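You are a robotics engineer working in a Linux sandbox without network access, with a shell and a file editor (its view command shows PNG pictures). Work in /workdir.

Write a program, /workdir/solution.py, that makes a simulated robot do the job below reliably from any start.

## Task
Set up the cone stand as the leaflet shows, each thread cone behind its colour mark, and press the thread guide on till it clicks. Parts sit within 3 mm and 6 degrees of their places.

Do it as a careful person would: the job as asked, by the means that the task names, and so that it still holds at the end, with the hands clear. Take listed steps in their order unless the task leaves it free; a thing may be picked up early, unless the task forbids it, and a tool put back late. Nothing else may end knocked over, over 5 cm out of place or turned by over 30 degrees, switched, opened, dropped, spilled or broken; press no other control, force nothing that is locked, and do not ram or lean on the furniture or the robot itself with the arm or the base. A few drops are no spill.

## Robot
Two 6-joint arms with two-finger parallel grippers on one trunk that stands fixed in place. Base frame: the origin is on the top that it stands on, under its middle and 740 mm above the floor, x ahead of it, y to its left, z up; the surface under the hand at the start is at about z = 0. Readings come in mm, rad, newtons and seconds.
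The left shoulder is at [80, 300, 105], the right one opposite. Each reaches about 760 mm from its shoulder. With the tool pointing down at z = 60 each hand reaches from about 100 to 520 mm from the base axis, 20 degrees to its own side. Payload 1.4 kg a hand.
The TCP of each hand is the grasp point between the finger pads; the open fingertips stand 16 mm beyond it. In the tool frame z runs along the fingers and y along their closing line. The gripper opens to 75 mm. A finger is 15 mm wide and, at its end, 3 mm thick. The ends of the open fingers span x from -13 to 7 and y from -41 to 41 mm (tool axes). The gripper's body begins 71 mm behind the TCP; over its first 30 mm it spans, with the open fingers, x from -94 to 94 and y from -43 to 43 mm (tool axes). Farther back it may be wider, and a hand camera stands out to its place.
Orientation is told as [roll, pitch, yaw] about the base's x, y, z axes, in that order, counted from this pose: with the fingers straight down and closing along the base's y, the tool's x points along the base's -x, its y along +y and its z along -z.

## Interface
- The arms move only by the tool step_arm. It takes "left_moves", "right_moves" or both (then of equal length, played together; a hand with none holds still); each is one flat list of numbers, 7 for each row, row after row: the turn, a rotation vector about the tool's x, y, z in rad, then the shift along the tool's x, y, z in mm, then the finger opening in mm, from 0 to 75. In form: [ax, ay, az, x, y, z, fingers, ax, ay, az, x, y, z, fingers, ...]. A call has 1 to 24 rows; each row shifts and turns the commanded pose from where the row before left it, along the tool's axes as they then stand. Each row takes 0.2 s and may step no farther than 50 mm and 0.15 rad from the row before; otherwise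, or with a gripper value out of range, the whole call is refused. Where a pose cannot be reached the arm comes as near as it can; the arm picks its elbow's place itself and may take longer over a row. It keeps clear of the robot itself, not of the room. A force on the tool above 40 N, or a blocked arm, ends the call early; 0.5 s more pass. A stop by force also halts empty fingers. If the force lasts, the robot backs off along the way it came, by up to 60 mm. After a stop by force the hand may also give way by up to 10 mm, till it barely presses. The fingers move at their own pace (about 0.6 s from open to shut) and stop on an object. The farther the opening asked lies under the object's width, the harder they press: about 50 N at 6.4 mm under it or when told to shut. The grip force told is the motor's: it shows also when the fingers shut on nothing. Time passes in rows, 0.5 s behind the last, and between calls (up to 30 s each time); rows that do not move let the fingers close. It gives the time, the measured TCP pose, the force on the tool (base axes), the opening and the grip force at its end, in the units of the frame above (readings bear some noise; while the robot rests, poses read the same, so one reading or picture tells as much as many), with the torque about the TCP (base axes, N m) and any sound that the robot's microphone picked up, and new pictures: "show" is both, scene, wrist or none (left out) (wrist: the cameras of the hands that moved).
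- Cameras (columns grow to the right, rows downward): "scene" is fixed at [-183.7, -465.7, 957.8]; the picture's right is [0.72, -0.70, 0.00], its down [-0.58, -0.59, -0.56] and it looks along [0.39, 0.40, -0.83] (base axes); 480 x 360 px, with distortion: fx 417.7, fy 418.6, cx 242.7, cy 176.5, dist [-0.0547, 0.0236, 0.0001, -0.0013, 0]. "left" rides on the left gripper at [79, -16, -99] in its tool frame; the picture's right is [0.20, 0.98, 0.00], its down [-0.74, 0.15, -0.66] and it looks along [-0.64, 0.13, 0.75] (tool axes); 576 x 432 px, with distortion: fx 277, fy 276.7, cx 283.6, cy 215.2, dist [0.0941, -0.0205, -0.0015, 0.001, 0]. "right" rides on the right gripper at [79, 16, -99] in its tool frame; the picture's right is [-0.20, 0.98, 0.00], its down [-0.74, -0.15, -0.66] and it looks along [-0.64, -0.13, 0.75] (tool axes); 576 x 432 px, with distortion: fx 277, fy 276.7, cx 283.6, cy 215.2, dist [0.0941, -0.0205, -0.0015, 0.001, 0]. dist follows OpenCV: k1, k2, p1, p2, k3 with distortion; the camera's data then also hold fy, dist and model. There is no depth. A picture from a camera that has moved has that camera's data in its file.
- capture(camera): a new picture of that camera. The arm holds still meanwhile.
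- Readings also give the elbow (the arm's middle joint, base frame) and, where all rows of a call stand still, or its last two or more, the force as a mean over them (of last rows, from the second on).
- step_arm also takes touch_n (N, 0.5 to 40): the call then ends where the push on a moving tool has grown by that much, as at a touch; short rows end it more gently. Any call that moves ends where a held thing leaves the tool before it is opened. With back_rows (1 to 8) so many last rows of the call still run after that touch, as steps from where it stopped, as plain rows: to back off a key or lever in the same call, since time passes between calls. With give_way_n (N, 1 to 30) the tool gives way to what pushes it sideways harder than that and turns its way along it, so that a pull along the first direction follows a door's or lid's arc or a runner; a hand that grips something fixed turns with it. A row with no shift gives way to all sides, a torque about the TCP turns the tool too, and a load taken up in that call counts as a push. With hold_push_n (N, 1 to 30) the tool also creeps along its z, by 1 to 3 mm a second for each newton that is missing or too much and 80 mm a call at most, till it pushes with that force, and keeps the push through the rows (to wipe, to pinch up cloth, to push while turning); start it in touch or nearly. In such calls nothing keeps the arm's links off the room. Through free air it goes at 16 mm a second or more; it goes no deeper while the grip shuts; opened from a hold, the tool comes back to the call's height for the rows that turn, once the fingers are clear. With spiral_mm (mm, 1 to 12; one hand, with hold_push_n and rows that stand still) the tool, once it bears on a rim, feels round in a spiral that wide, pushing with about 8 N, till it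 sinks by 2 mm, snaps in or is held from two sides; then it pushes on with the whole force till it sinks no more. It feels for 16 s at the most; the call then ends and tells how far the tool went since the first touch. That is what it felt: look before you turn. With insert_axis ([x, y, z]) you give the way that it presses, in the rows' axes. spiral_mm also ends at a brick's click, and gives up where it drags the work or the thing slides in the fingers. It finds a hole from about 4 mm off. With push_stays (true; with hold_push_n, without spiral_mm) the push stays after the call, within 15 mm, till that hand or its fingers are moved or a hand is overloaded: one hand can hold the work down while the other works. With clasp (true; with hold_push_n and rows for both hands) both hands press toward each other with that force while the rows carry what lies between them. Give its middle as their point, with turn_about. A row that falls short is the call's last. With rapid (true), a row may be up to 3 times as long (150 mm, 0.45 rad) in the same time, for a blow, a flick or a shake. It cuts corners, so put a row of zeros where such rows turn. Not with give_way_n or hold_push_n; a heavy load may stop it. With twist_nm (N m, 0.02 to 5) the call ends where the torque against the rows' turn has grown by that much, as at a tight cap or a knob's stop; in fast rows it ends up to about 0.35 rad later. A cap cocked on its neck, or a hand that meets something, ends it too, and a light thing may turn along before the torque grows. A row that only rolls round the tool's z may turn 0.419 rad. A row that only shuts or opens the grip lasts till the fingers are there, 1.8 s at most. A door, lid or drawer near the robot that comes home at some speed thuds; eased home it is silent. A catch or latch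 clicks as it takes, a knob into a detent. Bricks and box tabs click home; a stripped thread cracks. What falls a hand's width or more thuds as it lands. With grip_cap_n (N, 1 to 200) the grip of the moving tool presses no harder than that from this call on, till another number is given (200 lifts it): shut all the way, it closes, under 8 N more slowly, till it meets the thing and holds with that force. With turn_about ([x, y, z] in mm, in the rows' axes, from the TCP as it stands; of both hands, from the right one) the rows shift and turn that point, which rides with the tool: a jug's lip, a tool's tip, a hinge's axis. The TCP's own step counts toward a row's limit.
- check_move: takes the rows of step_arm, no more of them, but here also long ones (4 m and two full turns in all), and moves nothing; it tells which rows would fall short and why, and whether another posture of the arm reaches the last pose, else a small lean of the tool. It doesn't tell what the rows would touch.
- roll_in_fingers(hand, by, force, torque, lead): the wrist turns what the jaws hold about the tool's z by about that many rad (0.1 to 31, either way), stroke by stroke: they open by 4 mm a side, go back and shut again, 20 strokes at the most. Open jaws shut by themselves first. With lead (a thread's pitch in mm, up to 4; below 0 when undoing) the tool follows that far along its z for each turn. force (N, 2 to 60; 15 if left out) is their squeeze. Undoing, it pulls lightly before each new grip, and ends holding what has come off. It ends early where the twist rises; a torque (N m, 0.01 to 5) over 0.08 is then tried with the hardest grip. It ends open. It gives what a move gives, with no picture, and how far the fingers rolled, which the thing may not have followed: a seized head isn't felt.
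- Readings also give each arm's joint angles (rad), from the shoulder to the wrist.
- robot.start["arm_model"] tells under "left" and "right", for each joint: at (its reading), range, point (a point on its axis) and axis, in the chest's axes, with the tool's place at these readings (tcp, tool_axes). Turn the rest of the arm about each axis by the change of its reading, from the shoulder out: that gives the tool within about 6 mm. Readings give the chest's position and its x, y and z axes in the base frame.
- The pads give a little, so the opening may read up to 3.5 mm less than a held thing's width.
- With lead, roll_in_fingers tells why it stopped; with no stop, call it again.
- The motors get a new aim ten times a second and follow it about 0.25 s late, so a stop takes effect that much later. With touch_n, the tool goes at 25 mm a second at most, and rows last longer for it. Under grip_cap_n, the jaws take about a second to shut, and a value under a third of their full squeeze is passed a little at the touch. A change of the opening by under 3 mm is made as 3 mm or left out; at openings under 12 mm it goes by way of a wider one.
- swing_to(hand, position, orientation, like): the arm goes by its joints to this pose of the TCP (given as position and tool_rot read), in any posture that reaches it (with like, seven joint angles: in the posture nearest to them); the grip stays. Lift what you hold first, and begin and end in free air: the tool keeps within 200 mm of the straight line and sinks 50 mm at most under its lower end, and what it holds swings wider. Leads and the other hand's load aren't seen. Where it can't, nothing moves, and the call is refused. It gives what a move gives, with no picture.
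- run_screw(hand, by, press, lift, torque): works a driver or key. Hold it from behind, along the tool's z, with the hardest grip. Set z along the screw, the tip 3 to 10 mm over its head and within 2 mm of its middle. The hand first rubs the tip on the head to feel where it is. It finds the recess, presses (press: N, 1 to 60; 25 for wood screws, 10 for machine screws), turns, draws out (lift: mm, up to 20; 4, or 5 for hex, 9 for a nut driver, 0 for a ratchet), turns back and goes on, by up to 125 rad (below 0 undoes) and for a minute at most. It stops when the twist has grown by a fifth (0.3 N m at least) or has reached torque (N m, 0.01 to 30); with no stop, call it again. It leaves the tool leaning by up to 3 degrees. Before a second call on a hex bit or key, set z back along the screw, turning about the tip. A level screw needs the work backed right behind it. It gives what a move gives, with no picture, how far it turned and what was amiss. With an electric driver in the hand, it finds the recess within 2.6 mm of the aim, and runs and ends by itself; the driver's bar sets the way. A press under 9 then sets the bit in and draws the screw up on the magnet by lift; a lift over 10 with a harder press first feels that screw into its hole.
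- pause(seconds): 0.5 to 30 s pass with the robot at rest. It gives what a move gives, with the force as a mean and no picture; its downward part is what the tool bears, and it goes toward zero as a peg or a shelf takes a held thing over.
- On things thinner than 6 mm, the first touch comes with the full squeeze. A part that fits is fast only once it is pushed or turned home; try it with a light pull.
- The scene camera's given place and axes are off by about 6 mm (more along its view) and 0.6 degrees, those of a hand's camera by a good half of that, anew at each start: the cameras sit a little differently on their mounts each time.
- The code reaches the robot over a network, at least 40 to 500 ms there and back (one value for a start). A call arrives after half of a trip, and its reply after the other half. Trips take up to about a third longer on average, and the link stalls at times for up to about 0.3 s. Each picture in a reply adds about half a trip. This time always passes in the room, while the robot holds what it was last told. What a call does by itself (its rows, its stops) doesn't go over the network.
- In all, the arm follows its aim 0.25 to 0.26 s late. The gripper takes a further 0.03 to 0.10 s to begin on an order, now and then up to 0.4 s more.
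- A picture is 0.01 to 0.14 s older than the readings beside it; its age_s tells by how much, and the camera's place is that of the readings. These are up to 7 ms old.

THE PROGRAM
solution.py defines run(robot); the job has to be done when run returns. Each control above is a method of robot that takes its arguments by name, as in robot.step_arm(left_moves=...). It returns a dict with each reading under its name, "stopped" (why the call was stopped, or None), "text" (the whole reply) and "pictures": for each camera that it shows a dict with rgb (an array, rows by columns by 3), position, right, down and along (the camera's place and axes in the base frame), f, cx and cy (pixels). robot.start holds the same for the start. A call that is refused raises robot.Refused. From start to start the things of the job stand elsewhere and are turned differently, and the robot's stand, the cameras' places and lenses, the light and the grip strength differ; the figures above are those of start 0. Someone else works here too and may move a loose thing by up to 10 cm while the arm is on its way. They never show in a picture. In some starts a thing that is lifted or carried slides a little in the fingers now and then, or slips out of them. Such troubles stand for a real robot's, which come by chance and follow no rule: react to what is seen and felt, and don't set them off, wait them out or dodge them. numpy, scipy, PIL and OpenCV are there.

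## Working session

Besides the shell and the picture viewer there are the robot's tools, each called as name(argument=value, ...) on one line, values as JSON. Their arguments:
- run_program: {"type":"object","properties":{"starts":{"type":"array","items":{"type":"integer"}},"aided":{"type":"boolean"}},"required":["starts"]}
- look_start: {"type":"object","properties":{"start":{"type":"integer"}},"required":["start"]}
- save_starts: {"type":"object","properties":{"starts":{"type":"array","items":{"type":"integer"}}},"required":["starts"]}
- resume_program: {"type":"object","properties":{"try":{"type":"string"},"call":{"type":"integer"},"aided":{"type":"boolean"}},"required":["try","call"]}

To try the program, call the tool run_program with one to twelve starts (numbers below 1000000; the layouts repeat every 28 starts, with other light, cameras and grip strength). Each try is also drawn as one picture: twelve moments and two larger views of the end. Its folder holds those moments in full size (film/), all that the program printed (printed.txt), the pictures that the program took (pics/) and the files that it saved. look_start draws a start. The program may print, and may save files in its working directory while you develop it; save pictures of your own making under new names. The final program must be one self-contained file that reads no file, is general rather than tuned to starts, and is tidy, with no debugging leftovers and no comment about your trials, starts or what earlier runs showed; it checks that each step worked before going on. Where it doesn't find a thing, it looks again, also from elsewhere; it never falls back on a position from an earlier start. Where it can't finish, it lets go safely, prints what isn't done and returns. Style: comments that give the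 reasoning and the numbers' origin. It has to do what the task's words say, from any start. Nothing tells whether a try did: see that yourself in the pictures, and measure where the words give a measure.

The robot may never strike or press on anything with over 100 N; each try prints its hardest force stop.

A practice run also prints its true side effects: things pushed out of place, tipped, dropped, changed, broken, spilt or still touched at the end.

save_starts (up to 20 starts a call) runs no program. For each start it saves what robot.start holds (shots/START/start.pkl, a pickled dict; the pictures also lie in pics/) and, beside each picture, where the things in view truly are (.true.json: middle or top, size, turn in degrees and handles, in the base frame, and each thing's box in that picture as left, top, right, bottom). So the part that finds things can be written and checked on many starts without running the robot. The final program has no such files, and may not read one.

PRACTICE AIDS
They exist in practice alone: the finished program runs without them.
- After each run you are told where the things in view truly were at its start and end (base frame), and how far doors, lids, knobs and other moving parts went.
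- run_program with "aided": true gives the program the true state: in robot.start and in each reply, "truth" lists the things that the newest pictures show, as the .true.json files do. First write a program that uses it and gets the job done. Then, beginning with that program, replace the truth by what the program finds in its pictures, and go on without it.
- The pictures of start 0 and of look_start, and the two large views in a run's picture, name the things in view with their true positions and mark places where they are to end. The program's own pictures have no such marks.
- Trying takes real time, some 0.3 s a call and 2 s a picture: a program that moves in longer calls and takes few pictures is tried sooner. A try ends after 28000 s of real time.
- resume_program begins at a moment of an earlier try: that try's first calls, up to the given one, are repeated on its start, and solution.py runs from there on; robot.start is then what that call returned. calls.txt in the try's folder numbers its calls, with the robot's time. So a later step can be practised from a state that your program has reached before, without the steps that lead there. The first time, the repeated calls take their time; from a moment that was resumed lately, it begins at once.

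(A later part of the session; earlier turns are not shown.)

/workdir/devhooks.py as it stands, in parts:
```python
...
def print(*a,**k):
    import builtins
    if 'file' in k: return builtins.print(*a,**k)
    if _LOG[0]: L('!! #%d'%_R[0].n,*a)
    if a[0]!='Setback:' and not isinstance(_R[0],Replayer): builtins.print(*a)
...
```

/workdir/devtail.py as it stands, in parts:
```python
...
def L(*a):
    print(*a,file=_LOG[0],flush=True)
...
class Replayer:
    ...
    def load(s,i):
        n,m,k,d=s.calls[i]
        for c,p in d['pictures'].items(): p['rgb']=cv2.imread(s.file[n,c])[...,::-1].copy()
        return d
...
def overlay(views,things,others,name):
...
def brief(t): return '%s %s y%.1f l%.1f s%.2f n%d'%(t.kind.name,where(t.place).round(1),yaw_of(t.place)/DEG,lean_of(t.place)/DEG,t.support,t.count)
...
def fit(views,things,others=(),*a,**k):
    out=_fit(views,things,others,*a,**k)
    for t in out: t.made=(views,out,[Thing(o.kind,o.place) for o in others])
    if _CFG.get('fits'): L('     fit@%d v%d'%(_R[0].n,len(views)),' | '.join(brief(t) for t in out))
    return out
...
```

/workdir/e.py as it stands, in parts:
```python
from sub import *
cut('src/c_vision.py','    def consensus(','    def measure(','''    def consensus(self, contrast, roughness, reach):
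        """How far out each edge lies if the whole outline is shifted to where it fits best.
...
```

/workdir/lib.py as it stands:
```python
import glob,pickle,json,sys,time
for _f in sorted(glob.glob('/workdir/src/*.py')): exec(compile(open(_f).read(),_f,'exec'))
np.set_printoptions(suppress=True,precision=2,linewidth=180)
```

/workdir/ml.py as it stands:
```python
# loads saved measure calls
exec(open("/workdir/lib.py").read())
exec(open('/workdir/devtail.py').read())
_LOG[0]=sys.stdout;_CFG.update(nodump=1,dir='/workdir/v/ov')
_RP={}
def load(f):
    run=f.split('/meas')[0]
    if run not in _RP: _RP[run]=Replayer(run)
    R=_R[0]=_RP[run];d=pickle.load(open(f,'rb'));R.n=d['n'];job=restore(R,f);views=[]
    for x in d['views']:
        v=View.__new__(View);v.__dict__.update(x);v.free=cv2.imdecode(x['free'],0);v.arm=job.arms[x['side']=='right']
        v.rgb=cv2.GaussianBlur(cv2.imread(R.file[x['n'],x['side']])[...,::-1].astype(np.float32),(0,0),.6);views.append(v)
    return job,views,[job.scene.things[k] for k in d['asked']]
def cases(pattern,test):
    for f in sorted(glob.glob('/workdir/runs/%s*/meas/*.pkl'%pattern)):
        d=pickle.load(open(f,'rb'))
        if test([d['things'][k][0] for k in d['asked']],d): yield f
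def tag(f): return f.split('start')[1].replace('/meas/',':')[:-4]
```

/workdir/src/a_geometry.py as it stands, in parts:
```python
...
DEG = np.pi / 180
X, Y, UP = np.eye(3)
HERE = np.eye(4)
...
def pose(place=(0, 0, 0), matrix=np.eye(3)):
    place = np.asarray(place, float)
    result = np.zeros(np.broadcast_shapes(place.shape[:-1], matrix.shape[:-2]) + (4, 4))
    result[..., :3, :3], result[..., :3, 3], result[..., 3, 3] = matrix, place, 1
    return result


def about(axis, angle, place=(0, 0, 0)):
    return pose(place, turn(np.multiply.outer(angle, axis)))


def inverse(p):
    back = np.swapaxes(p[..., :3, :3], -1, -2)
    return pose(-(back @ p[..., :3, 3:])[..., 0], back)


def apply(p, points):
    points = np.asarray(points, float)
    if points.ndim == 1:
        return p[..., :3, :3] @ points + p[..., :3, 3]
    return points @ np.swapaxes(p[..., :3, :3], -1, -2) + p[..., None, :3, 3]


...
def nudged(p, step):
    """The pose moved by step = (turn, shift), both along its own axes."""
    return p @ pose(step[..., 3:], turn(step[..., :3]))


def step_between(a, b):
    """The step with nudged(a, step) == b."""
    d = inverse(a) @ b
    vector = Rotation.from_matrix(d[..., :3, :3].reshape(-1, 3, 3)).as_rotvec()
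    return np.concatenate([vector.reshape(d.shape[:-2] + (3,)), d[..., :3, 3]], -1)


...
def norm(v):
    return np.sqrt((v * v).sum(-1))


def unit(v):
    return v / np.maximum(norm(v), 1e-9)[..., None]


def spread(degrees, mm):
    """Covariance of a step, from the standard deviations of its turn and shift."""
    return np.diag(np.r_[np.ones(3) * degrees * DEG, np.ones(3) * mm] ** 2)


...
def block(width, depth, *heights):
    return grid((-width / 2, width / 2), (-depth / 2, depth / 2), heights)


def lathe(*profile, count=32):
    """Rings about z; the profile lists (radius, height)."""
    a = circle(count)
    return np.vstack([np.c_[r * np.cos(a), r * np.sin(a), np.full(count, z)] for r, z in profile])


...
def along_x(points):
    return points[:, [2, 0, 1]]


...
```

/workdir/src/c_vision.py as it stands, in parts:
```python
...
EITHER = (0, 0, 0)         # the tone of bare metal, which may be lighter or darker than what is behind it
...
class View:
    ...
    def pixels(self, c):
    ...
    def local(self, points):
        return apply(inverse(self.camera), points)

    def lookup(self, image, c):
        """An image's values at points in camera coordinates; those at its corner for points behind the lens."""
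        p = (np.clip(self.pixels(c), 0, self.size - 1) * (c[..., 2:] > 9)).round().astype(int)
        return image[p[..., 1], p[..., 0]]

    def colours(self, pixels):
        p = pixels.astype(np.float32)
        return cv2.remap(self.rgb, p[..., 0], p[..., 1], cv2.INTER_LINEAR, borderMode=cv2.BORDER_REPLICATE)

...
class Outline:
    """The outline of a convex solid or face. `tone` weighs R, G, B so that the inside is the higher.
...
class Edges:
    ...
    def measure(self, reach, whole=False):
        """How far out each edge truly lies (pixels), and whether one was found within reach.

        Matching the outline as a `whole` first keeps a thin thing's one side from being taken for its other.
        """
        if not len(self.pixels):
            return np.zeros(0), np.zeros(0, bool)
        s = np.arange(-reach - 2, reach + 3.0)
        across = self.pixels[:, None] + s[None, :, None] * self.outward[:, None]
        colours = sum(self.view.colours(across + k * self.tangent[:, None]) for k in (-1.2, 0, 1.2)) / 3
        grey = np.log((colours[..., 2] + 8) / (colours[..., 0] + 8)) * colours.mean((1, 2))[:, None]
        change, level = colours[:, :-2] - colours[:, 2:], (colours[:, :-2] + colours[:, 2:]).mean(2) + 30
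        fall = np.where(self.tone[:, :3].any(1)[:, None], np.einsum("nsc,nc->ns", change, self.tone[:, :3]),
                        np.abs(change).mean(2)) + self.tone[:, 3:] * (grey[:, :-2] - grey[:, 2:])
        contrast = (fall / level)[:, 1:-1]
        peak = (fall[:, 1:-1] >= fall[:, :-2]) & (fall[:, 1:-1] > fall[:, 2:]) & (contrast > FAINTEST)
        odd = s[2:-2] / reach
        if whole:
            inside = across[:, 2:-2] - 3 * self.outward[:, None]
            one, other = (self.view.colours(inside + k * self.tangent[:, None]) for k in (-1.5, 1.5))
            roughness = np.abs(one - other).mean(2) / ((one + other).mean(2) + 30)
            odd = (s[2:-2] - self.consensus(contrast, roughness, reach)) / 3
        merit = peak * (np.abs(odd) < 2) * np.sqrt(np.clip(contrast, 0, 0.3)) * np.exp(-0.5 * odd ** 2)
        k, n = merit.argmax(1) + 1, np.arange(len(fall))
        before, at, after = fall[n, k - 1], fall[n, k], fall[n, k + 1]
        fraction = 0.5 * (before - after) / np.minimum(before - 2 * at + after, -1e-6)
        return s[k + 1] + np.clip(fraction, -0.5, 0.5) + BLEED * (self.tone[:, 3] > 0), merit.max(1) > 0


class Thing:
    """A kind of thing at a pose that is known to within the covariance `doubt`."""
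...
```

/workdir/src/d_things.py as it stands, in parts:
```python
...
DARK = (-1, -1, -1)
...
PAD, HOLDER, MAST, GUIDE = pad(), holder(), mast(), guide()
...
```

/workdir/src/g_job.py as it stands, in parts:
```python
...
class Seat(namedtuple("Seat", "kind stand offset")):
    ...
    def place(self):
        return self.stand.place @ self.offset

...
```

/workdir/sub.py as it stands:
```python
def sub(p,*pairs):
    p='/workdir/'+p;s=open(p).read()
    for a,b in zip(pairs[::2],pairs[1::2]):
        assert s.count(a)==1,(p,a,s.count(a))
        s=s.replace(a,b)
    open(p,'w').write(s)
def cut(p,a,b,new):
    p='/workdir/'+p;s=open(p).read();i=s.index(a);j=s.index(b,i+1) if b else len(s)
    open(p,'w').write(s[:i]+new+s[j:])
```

View /workdir/v/a.png

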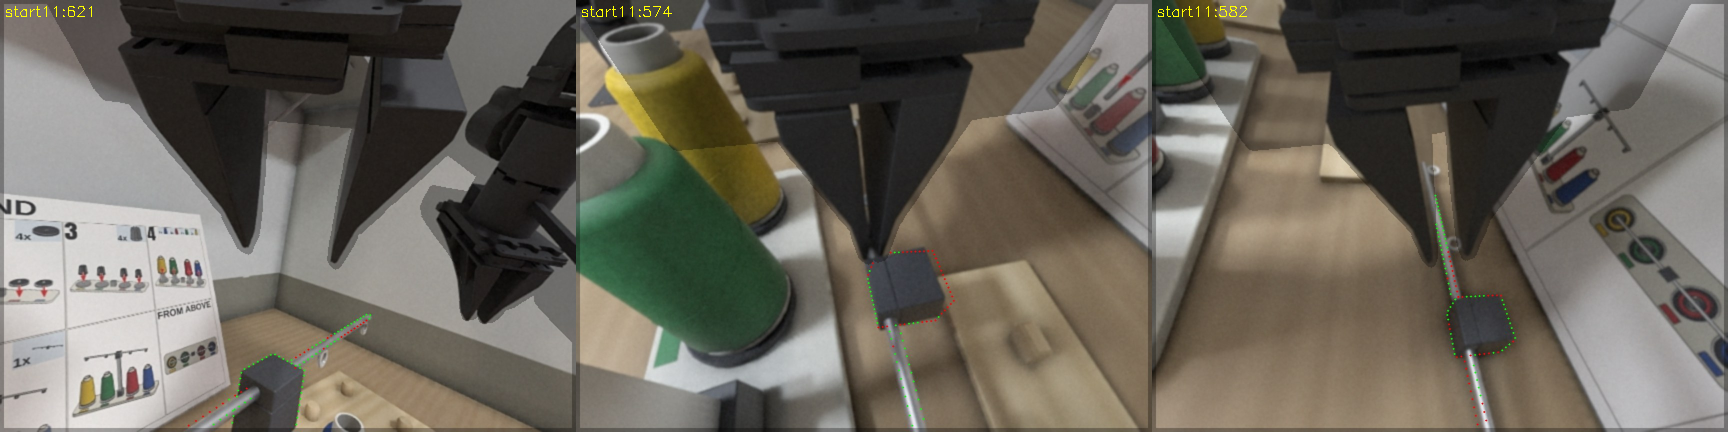

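```bash
cd /workdir && cat > pr.py <<'E'
exec(open('lib.py').read())
for g in sorted(glob.glob('/workdir/runs/'+sys.argv[1]+'*/calls.pkl')):
  f=open(g,'rb');C=[]
  try:
    while 1: C.append(pickle.load(f))
  except EOFError: pass
  for i,(n,m,k,d) in enumerate(C):
    if m=='step_arm' and ('snap' in str(d.get('heard','')) or 'blocked' in str(d['stopped'])):
        h='left' if 'left_moves' in k else 'right';j=i;P=HERE;lv=0
        while len(C[j][2].get(h+'_moves',[]))==21 and 'touch_n' not in C[j][2]: j-=1;lv+=3
        for c in C[j+1:i+1]:
            for r in np.reshape(c[2][h+'_moves'],(-1,7)): P=nudged(P,r[:6])
        s=step_between(HERE,P)
        print(g.split('/')[-2],n,h[0],np.round(d[h+'_position']),np.degrees(d[h+'_tool_rot']).round(0),'level',lv,'cmd %.0f mm %.0f deg'%(norm(s[3:]),norm(s[:3])/DEG),'F',d[h+'_force'],'prev',C[i-1][3][h+'_force'][2],d.get('heard') or 'BLOCKED')
E
python3 pr.py 02
```

```text
022_start3 510 r [ 284. -122.  231.] [ -3. -32.  48.] level 30 cmd 98 mm 24 deg F [0.7, 0.6, 25.3] prev 19.9 snap
023_start1 576 r [ 304. -168.  219.] [ -1. -39.  32.] level 24 cmd 115 mm 30 deg F [0.6, 0.0, 23.9] prev 22.8 snap
023_start2 503 r [ 291. -177.  231.] [ -0. -42.  30.] level 24 cmd 113 mm 29 deg F [-0.1, 0.3, 23.0] prev 19.7 snap
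024_start0 612 r [178. -77. 228.] [  4. -41.  57.] level 24 cmd 112 mm 29 deg F [1.4, 0.5, 25.2] prev 19.5 snap
024_start10 573 r [ 300. -146.  231.] [  2. -43.  29.] level 24 cmd 117 mm 30 deg F [-0.9, -0.6, 21.5] prev 20.1 snap
024_start11 632 l [ 236. -172.  252.] [ -9. -55. -51.] level 18 cmd 139 mm 29 deg F [0.9, -1.1, 2.3] prev 14.1 BLOCKED
024_start11 675 l [ 236. -169.  251.] [ -4. -56. -86.] level 24 cmd 165 mm 36 deg F [0.3, -0.2, 1.7] prev 19.5 snap
024_start15 599 r [ 285. -154.  236.] [  5. -44.  26.] level 24 cmd 116 mm 29 deg F [-1.3, -0.4, 22.4] prev 20.1 snap
024_start22 689 r [ 291. -190.  212.] [  1. -47.  28.] level 24 cmd 141 mm 35 deg F [1.0, 0.1, 25.2] prev 22.0 snap
024_start5 642 r [280. -86. 233.] [ -1. -43.  46.] level 24 cmd 120 mm 30 deg F [-0.6, -0.4, 21.8] prev 21.7 snap
024_start7 579 r [ 274. -189.  229.] [  3. -52.  29.] level 24 cmd 139 mm 34 deg F [0.5, 0.3, 23.2] prev 20.6 snap
```

```bash
cd /workdir && cat > t1.py <<'E'
exec(open('ml.py').read())
for f in ['024_start6/meas/602','024_start6/meas/609','024_start6/meas/644','024_start6/meas/671','024_start6/meas/721','024_start11/meas/540','024_start11/meas/567','024_start11/meas/574','024_start11/meas/582','024_start11/meas/586','024_start11/meas/595','024_start4/meas/607','024_start4/meas/665','024_start4/meas/717','024_start4/meas/745','024_start4/meas/753']:
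    job,views,(t,)=load('/workdir/runs/%s.pkl'%f);o=[x for x in job.scene.things if x is not t];held=job.carrier
    c=pose((23.5 if held else 13.25)*UP);out=[]
    for r in range(-135,181,45):
        g=t.place@c@about(X,r*DEG)@inverse(c);a=fit(views,[Thing(GUIDE,g,spread((12,4,4),3))],o,(22,10,5,3,2,2),2)[0]
        out.append('%4.0f:%.2f'%(np.arctan2(a.place[2,1],a.place[2,2])/DEG,a.support))
    print(f[9:].replace('/meas',''),'H' if held else ' ','was %4.0f'%(np.arctan2(t.place[2,1],t.place[2,2])/DEG),' '.join(out))
E
python3 t1.py; python3 - <<'E'
import cv2,glob,numpy as np
a=cv2.imread(glob.glob('/workdir/runs/024_start6/ov/671*')[0]);b=cv2.imread(glob.glob('/workdir/runs/024_start11/ov/621*')[0]);c=cv2.imread(glob.glob('/workdir/runs/024_start6/ov/644*')[0])
cv2.imwrite('/workdir/v/a.png',np.hstack([cv2.resize(x,(500,600),interpolation=cv2.INTER_CUBIC) for x in(a[480:840,440:740],b[560:860,480:780],c[480:840,420:720])]))
E
```

```text
!! #602 6/602   was  -38 -177:0.52 -125:0.37  -90:0.67  -29:0.51   -3:0.38   43:0.31   90:0.49  114:0.34
!! #609 6/609 H was   40 -106:0.37  -47:0.23   -7:0.43   36:0.39   90:0.80  122:0.38  172:0.27 -135:0.28
!! #644 6/644   was   15 -115:0.33  -90:0.66  -29:0.39    3:0.39   66:0.34   90:0.75  149:0.28 -157:0.24
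!! #671 6/671   was   29 -112:0.47  -79:0.35   -6:0.50   29:0.45   68:0.65  123:0.52  162:0.48 -155:0.54
!! #721 6/721   was   23 -113:0.29  -70:0.34  -14:0.30   31:0.30   69:0.40   94:0.60  145:0.58 -148:0.33
!! #540 11/540   was  -30 -158:0.47 -107:0.45  -88:0.79  -34:0.34    1:0.50   74:0.30   91:0.63  155:0.33
!! #567 11/567   was  -68  149:0.46 -153:0.62 -104:0.70  -70:0.60  -32:0.56   25:0.46   72:0.38   98:0.56
!! #574 11/574 H was  -69  156:0.37 -154:0.47 -106:0.56  -85:0.74  -27:0.48   24:0.44   66:0.27  114:0.37
!! #582 11/582   was  -90  137:0.44 -158:0.65 -150:0.64  -85:0.64  -71:0.68    1:0.44   42:0.47   88:0.59
!! #586 11/586   was  -87  136:0.29 -176:0.55 -137:0.48  -79:0.53  -41:0.41   10:0.33   47:0.29   91:0.64
!! #595 11/595 H was   87  -45:0.19   -6:0.24   44:0.29   86:0.82  127:0.39  176:0.28 -141:0.25  -95:0.34
!! #607 4/607   was   -1 -120:0.27  -93:0.40  -35:0.34   -1:0.90   34:0.39   90:0.44  136:0.33  178:0.71
!! #665 4/665   was  -28 -156:0.47 -124:0.54  -59:0.62  -17:0.57    8:0.57   43:0.40   90:0.35  175:0.43
!! #717 4/717   was  -30 -154:0.57 -109:0.70  -81:0.57  -38:0.45   27:0.46   67:0.29   95:0.50  145:0.37
!! #745 4/745   was  -66  165:0.36 -142:0.44 -106:0.54  -67:0.52  -27:0.44   25:0.34   65:0.33   92:0.56
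!! #753 4/753 H was  -66  154:0.41 -153:0.27 -105:0.46  -74:0.49  -17:0.28   27:0.46   69:0.38  110:0.32
```

View /workdir/v/a.png

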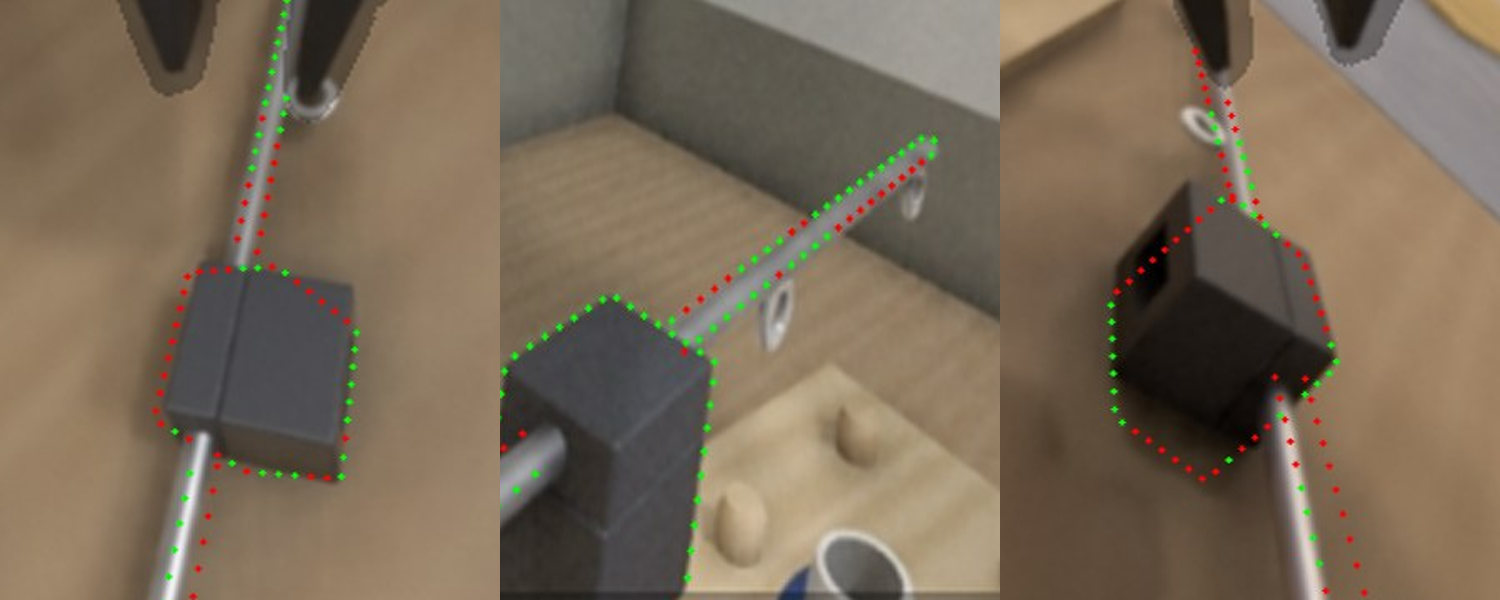

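```bash
cd /workdir && cat > t1.py <<'E'
exec(open('ml.py').read())
T={'6/602':-90,'6/609':90,'6/644':90,'6/671':90,'6/721':90,'11/540':-90,'11/567':-90,'11/574':-90,'11/582':-90,'11/586':-90,'11/595':90,'4/607':0,'4/665':-90,'4/717':-90,'4/745':-90,'4/753':-90}
D={k:load('/workdir/runs/024_start%s.pkl'%k.replace('/','/meas/')) for k in T}
rod=GUIDE.outlines[1]
for w,gr,tone in((.5,0,EITHER),(1,0,EITHER),(1,1.5,EITHER),(1,3,EITHER),(1,6,EITHER),(1,3,(1e-9,)*3)):
  GUIDE.outlines[1]=Outline(rod.points,tone,w,rod.keep,greyer=gr)
  if tone!=EITHER: GUIDE.outlines[1].tone[:3]=1e-9
  out=[]
  for k,(job,views,(t,)) in D.items():
    o=[x for x in job.scene.things if x is not t];held=job.carrier;c=pose((23.5 if held else 13.25)*UP);r0=np.arctan2(t.place[2,1],t.place[2,2]);S={}
    for r in(0,90,180,-90):
        g=t.place@c@about(X,r*DEG-r0)@inverse(c);S[r]=fit(views,[Thing(GUIDE,g,spread((4,4,4),3))],o,(22,10,5,3,2,2),2)[0].support
    s=S.pop(T[k]);out.append('%2.0f%+3.0f'%(100*s,100*(s-max(S.values()))))
  sys.stdout.write('%s %s  %s\n'%(w,gr,' '.join(out)))
E
python3 t1.py
```

```text
0.5 0  67+17 80+42 74+18 87+20 69 +4 71 +8 65 +4 85+28 62 +3 75+12 82+41 90+22 69+12 65+12 57 -1 85+37
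1 0  62 +6 76+29 71+29 76+10 56-15 66+14 72+11 78+23 66 +9 59 +6 78+29 92+49 69 +8 61+11 65+18 80+31
1 1.5  71+21 60+14 74+20 76+12 65 -5 55 +1 56 -7 75+36 51 -3 59+10 87+51 95+41 72 +7 56+10 61 +5 73+29
1 3  68+18 63+22 74+25 70 +6 68 -2 60 +1 57 +3 82+47 52 -2 57 +3 86+53 95+41 72 +7 53 +5 55 +6 73+31
1 6  69+17 63+22 88+34 62 +3 59 -3 62 -0 55 +8 78+48 59 +5 61 +1 86+54 93+45 67 +3 63+10 44 -8 71+38
1 3  54+12 63+24 86+29 64+10 63 +3 66+19 62+23 75+43 41-15 66+13 75+41 79+29 68 +8 58+10 47 -1 69+32
```

```bash
cd /workdir && cat > t2.py <<'E'
exec(open('ml.py').read())
T={'6/721':90,'11/567':-90,'11/582':-90,'11/586':-90,'4/745':-90,'4/717':-90}
rod=GUIDE.outlines[1];GUIDE.outlines[1]=Outline(rod.points,EITHER,1,rod.keep,greyer=1.5);ims=[]
for k in T:
    job,views,(t,)=load('/workdir/runs/024_start%s.pkl'%k.replace('/','/meas/'))
    o=[x for x in job.scene.things if x is not t];c=pose(13.25*UP);r0=np.arctan2(t.place[2,1],t.place[2,2])
    a=fit(views,[Thing(GUIDE,t.place@c@about(X,T[k]*DEG-r0)@inverse(c),spread((4,4,4),3))],o,(22,10,5,3,2,2),2)[0]
    overlay(views,[a],o,'v/t.jpg');ims.append(cv2.resize(cv2.imread('v/t.jpg')[400:864,460:700],None,fx=1.35,fy=1.35))
cv2.imwrite('v/a.png',np.hstack(ims))
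E
python3 t2.py
```

```text
(no output)
```

View /workdir/v/a.png

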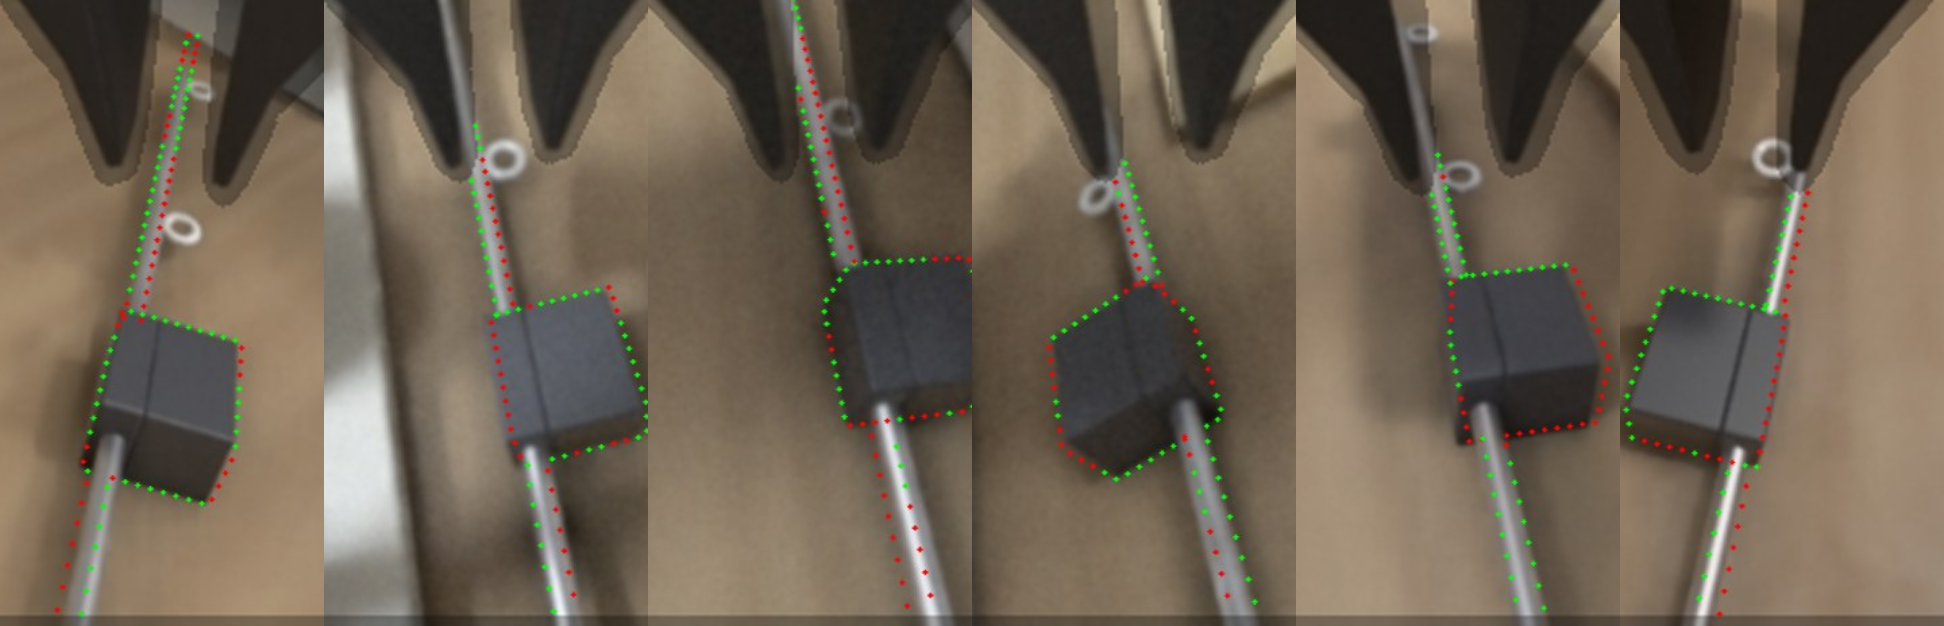

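```bash
cd /workdir && cat > t2.py <<'E'
exec(open('ml.py').read())
np.set_printoptions(precision=0,linewidth=200)
T={'6/721':90,'11/567':-90,'11/586':-90,'4/717':-90}
for k in T:
    job,views,(t,)=load('/workdir/runs/024_start%s.pkl'%k.replace('/','/meas/'));v=views[0]
    o=[x for x in job.scene.things if x is not t];c=pose(13.25*UP);r0=np.arctan2(t.place[2,1],t.place[2,2])
    a=fit(views,[Thing(GUIDE,t.place@c@about(X,T[k]*DEG-r0)@inverse(c),spread((4,4,4),3))],o,(22,10,5,3,2,2),2)[0]
    for sg in(1,-1):
        P=v.local(apply(a.place,np.array([(sg*x,0,23.5) for x in range(22,34)],float)));p=v.pixels(P)
        if v.lookup(v.free,P).min()==0: continue
        tn=unit(p[-1]-p[0]);C=v.colours(p[:,None]+np.arange(-11,12)[None,:,None]*(tn[::-1]*(1,-1))).mean(0)
        sys.stdout.write('%s w%.1f\n L %s\n G %s\n'%(k,4*277/norm(P[5]),' '.join('%3.0f'%x for x in C.mean(1)),' '.join('%3.0f'%x for x in 100*np.log((C[:,2]+8)/(C[:,0]+8)))))
E
python3 t2.py
```

```text
6/721 w6.9
 L  76  74  73  71  69  67  66  64  63  63  67  78  91 100 106 111 121 136 148 142 125 109 100
 G -47 -47 -47 -47 -47 -47 -47 -47 -46 -46 -42 -33 -24 -15  -9  -5  -3  -1  -1  -3  -9 -18 -28
6/721 w5.8
 L  92  91  91  91  91  92  97 107 116 116 111 103  93  80  69  66  65  66  66  68  71  73  76
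 G -47 -46 -46 -44 -41 -35 -25 -14  -7  -5  -5  -8 -16 -27 -38 -45 -48 -48 -49 -49 -48 -48 -48
11/567 w5.8
 L  84  80  73  65  58  54  57  72  92 109 122 140 154 150 127 100  85  82  82  84  85  87  88
 G -33 -33 -34 -35 -36 -34 -29 -21 -12  -7  -2   1   2   2  -2 -11 -22 -29 -33 -34 -34 -34 -33
11/567 w6.5
 L  52  50  49  49  53  65  89 121 155 172 162 138 124 121 115  97  68  44  33  32  34  35  36
 G -32 -32 -30 -28 -23 -15  -6   0   4   5   5   3   0  -3  -6 -10 -16 -26 -33 -35 -35 -35 -36
11/586 w7.0
 L  57  56  55  56  62  78  93 102 107 114 122 128 127 116 100  81  61  48  44  46  50  55  58
 G -40 -40 -39 -36 -28 -17  -9  -4  -0   2   3   3   2  -0  -5 -12 -21 -29 -34 -36 -37 -38 -38
11/586 w5.8
 L  70  70  70  70  69  66  64  62  59  57  58  67  82 100 112 117 116 111 102  83  60  44  39
 G -38 -39 -39 -38 -38 -38 -37 -36 -36 -35 -32 -24 -15  -7  -3   0   1   0  -3  -8 -18 -31 -41
4/717 w6.6
 L  59  59  67  77  82  93 130 189 225 212 156 105  90  95  97  97  97  97  98  98  99  99 100
 G -40 -41 -37 -31 -24 -16  -8  -4  -3  -3  -6 -15 -25 -30 -32 -34 -34 -35 -35 -35 -36 -36 -36
4/717 w6.0
 L 104 104 103 102 102 100  99  98  96  95  97 124 180 209 173 110  75  66  61  57  58  60  63
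 G -40 -40 -40 -40 -39 -39 -39 -38 -37 -34 -26 -14  -6  -3  -4  -7 -16 -25 -33 -39 -40 -40 -39
```

```bash
cd /workdir && python3 - <<'E'
exec(open('sub.py').read())
sub('src/c_vision.py',"BLEED * (self.tone[:, 3] > 0)","BLEED * (self.tone[:, 0] * self.tone[:, 3] < 0)")
E
cat > t1.py <<'E'
exec(open('ml.py').read())
T={'6/602':-90,'6/609':90,'6/644':90,'6/671':90,'6/721':90,'11/540':-90,'11/567':-90,'11/574':-90,'11/582':-90,'11/586':-90,'11/595':90,'4/607':0,'4/665':-90,'4/717':-90,'4/745':-90,'4/753':-90}
D={k:load('/workdir/runs/024_start%s.pkl'%k.replace('/','/meas/')) for k in T}
rod=GUIDE.outlines[1]
for w,gr,tone,rad in((1,3,EITHER,2.3),(1,3,EITHER,2.6),(1,6,EITHER,2.3),(1,6,EITHER,2.6),(1,3,(1e-9,)*3,2.3),(1,3,(1e-9,)*3,2.6),(1,5,(1,1,1),2.4)):
  GUIDE.outlines[1]=Outline(along_x(lathe((rad, -140), (rad, 140), count=12)) + 23.5 * UP,tone,w,rod.keep,greyer=gr)
  if tone[0]==1e-9: GUIDE.outlines[1].tone[:3]=1e-9
  out=[];ss=[]
  for k,(job,views,(t,)) in D.items():
    o=[x for x in job.scene.things if x is not t];held=job.carrier;c=pose((23.5 if held else 13.25)*UP);r0=np.arctan2(t.place[2,1],t.place[2,2]);S={}
    for r in(0,90,180,-90):
        g=t.place@c@about(X,r*DEG-r0)@inverse(c);S[r]=fit(views,[Thing(GUIDE,g,spread((4,4,4),3))],o,(22,10,5,3,2,2),2)[0].support
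    s=S.pop(T[k]);out.append('%2.0f%+3.0f'%(100*s,100*(s-max(S.values()))));ss.append((s,s-max(S.values())))
  sys.stdout.write('%s %s %.0f %s %s\n'%(gr,rad,tone[0],' '.join(out),(100*np.mean(ss,0)).round()))
E
python3 t1.py
```

```text
3 2.3 0 66+13 63+22 70+25 73 +2 71 -2 63 +2 74+12 74+33 68 +9 64+16 78+33 86+35 81+15 41 +1 63+13 72+27 [69. 16.]
3 2.6 0 58 +6 61+29 68+25 73 +4 70 +1 54 -5 74+10 68+14 59 -5 68 +1 73+23 65+19 75+14 57+13 66+13 67+24 [66. 12.]
6 2.3 0 64+10 62+15 74+18 81+10 70 -5 63 -0 77+13 66+25 58 -5 57 +5 75+33 80+30 85+11 46 -1 68+17 69+23 [68. 12.]
6 2.6 0 62 +2 61+27 72+35 73 +1 71 -1 63 -5 75+10 69+19 63 -5 65 -1 73+25 66+26 75+10 43 +1 65+12 58+14 [66. 11.]
3 2.3 0 60 +8 69+23 80+35 80 +9 69 -2 49 +0 65 +2 68+31 68 +7 48 +3 77+29 76+24 85+14 63 +5 61 +4 66+16 [68. 13.]
3 2.6 0 59+11 60+24 75+30 74 +4 68 -1 57 +3 77+14 69+25 64 -3 65 +2 72+22 79+37 85+16 54 +5 69+23 65+21 [68. 15.]
5 2.4 1 61+11 62+23 72+16 73 +1 72 +3 64 +2 75+13 73+28 64 +1 65+12 71+24 75+34 77+13 58+14 72+21 62+17 [68. 14.]
```

```bash
cd /workdir && cat > t2.py <<'E'
exec(open('ml.py').read())
T={'6/721':90,'11/540':-90,'11/567':-90,'11/582':-90,'11/586':-90,'4/745':-90,'4/717':-90}
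rod=GUIDE.outlines[1];GUIDE.outlines[1]=Outline(along_x(lathe((2.2, -140), (2.2, 140), count=12)) + 23.5 * UP,EITHER,1,rod.keep,greyer=3);ims=[]
for k in T:
    job,views,(t,)=load('/workdir/runs/024_start%s.pkl'%k.replace('/','/meas/'))
    o=[x for x in job.scene.things if x is not t];c=pose(13.25*UP);r0=np.arctan2(t.place[2,1],t.place[2,2]);g=t.place@c@about(X,T[k]*DEG-r0)@inverse(c)
    best=None
    for j in range(25):
        a=fit(views,[Thing(GUIDE,nudged(g,np.random.randn(6)*(.07,.03,.04,2,3,3)),spread(6,8))],o,(10,7,5,3,2,2),1)[0]
        if not best or a.support>best.support: best=a
    a=best;L(k,brief(a),step_between(g,a.place)/(DEG,DEG,DEG,1,1,1),apply(a.place,13.25*UP))
    overlay(views,[a],o,'v/t.jpg');ims.append(cv2.resize(cv2.imread('v/t.jpg')[430:864,480:700],None,fx=1.25,fy=1.25))
cv2.imwrite('v/a.png',np.hstack(ims))
E
python3 t2.py
```

```text
6/721 thread guide [427.9 231.8   6.8] y120.4 l86.2 s0.78 n83 [-4.1  3.5  5.3 -3.4 -4.2 -1.7] [439.3 238.5   7.7]
11/540 thread guide [ 337.9 -141.8   12.3] y89.4 l91.0 s0.73 n66 [-1.   2.7  4.3 -2.4 -8.4 -1.8] [ 324.7 -141.7   12.1]
11/567 thread guide [ 339.  -137.6    4.2] y91.1 l90.4 s0.82 n68 [-0.3  0.5  7.2 -1.6  2.2  0.4] [ 325.7 -137.9    4.1]
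11/582 thread guide [ 454.  -331.1    3.3] y92.6 l73.9 s0.78 n78 [16.3 -3.6 -5.5 -0.4  7.8  0.3] [ 441.3 -332.1    6.9]
11/586 thread guide [ 453.6 -332.3    4.3] y93.2 l76.9 s0.67 n56 [13.5 -5.  -7.6 -2.3  5.5 -0.6] [ 440.7 -333.4    7.3]
4/745 thread guide [171.2  -0.8   2.6] y81.8 l91.1 s0.79 n62 [-1.  -0.5 -1.2  8.3  0.4 -2.6] [158.1   1.1   2.3]
4/717 thread guide [165.7  -3.9  14.3] y80.9 l87.1 s0.71 n55 [  2.9  -0.2 -10.5   1.6  -9.8  -0.7] [152.6  -1.9  15. ]
```

View /workdir/v/a.png

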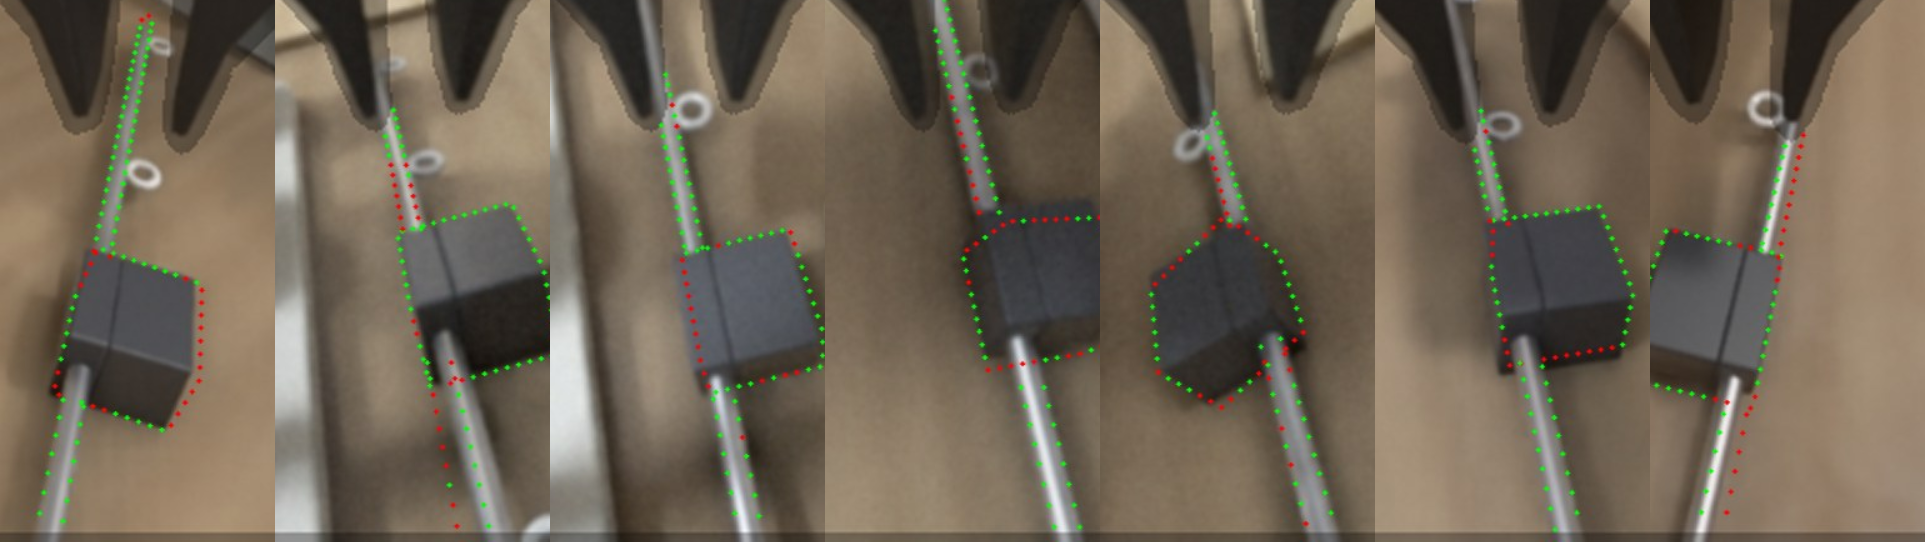

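```bash
cd /workdir && cat > t1.py <<'E'
exec(open('ml.py').read())
T={'6/602':-90,'6/609':90,'6/644':90,'6/671':90,'6/721':90,'11/540':-90,'11/567':-90,'11/574':-90,'11/582':-90,'11/586':-90,'11/595':90,'4/607':0,'4/665':-90,'4/717':-90,'4/745':-90,'4/753':-90,'11/601':0,'11/621':0,'11/615':0}
D={k:load('/workdir/runs/024_start%s.pkl'%k.replace('/','/meas/')) for k in T}
keep=GUIDE.outlines[1].keep
for H,h,rad,gr in eval(sys.argv[1]):
  GUIDE.outlines[:]=[Outline(block(23.5,19.45,0,H),DARK,greyer=1.5),Outline(along_x(lathe((rad, -140), (rad, 140), count=12)) + h * UP,EITHER,1,keep,greyer=gr)]
  out=[];ss=[];rs=np.random.default_rng(0)
  for k,(job,views,ts) in D.items():
    t=ts[-1];o=[x for x in job.scene.things if x is not t];held=job.carrier;c=pose((23.5 if held else 13.25)*UP);r0=np.arctan2(t.place[2,1],t.place[2,2]);g=t.place@c@about(X,T[k]*DEG-r0)@inverse(c)
    s=max(fit(views,[Thing(GUIDE,nudged(g,rs.normal(size=6)*(.04,.03,.04,2,2,2)),spread(5,6))],o,(14,10,7,5,3,2,2),2)[0].support for j in range(6))
    out.append('%2.0f'%(100*s));ss.append(s)
  sys.stdout.write('%s %s %s %s  %s %.1f\n'%(H,h,rad,gr,' '.join(out),100*np.mean(ss)))
E
python3 t1.py '[(26.5,23.5,2.2,3),(26.5,22.5,2.2,3),(25.5,21.75,2.2,3),(26.5,21.5,2.2,3),(25.5,21,2.2,3)]' & python3 t1.py '[(25.5,21.75,2,0),(25.5,21.75,2,1.5),(25.5,21.75,2.4,3),(25.5,21.75,2,3),(24.5,21,2.2,3)]'; wait
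```

```text
26.5 23.5 2.2 3  65 62 72 83 79 76 77 79 75 62 80 91 81 71 77 83 77 84 75 76.2
26.5 22.5 2.2 3  75 82 84 95 90 65 87 82 83 72 81 94 90 67 73 85 85 91 77 82.0
25.5 21.75 2.2 3  73 79 83 98 93 72 86 83 82 84 77 92 89 66 74 85 77 90 72 81.8
26.5 21.5 2.2 3  87 86 82 92 91 91 93 84 86 86 80 83 91 70 85 94 86 87 85 86.3
25.5 21 2.2 3  89 83 80 96 89 82 89 81 93 86 66 88 90 69 83 84 72 88 76 83.5
25.5 21.75 2 0  74 77 77 94 89 73 88 83 77 78 74 95 83 73 76 75 70 78 79 79.7
25.5 21.75 2 1.5  72 81 79 99 93 68 88 80 77 75 72 95 88 73 75 86 73 88 77 81.0
25.5 21.75 2.4 3  76 77 81 90 91 74 87 91 78 83 89 78 84 66 75 78 75 91 73 80.9
25.5 21.75 2 3  70 79 86 96 91 70 85 84 79 77 66 92 94 70 82 88 72 87 74 81.2
24.5 21 2.2 3  76 71 72 94 91 85 84 79 81 81 71 90 84 72 91 88 87 82 73 81.7
```

```bash
cd /workdir; ls; wc -l src/*; cat devcfg.json
```

```text
__pycache__
bak
build.py
cal0.py
cal1.pkl
cal1.py
cal2.pkl
cal2.py
cal3.py
cal4.py
cal5.py
cal6.py
calls.py
dbg.py
det0.py
dev.py
devcfg.json
devhooks.py
devtail.py
e.py
exp1.py
fake.py
g1.txt
g2.txt
geo.py
grab.py
hand0.py
hand1.py
jq.py
kfit.py
kin.py
lastcall.py
lg.sh
lib.py
lk.py
lk2.py
m.txt
m1.txt
m2.txt
mall.py
ml.py
mont.py
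mt.sh
old
oor.py
ovm.py
parts0.py
parts1.py
pics
plantest.py
pr.py
replay.py
runs
s1.txt
s2.txt
setexp.py
shots
solution.py
sq.py
src
st.py
start0
sub.py
surv.py
t.py
t1.py
t2.py
tab.py
v
z1.py
z2.py
   164 src/a_geometry.py
   289 src/b_arm.py
   296 src/c_vision.py
   229 src/d_things.py
   255 src/e_plans.py
   373 src/f_seeing.py
   329 src/g_job.py
  1935 total
{"draw":1,"most":8,"secs":3000}
```

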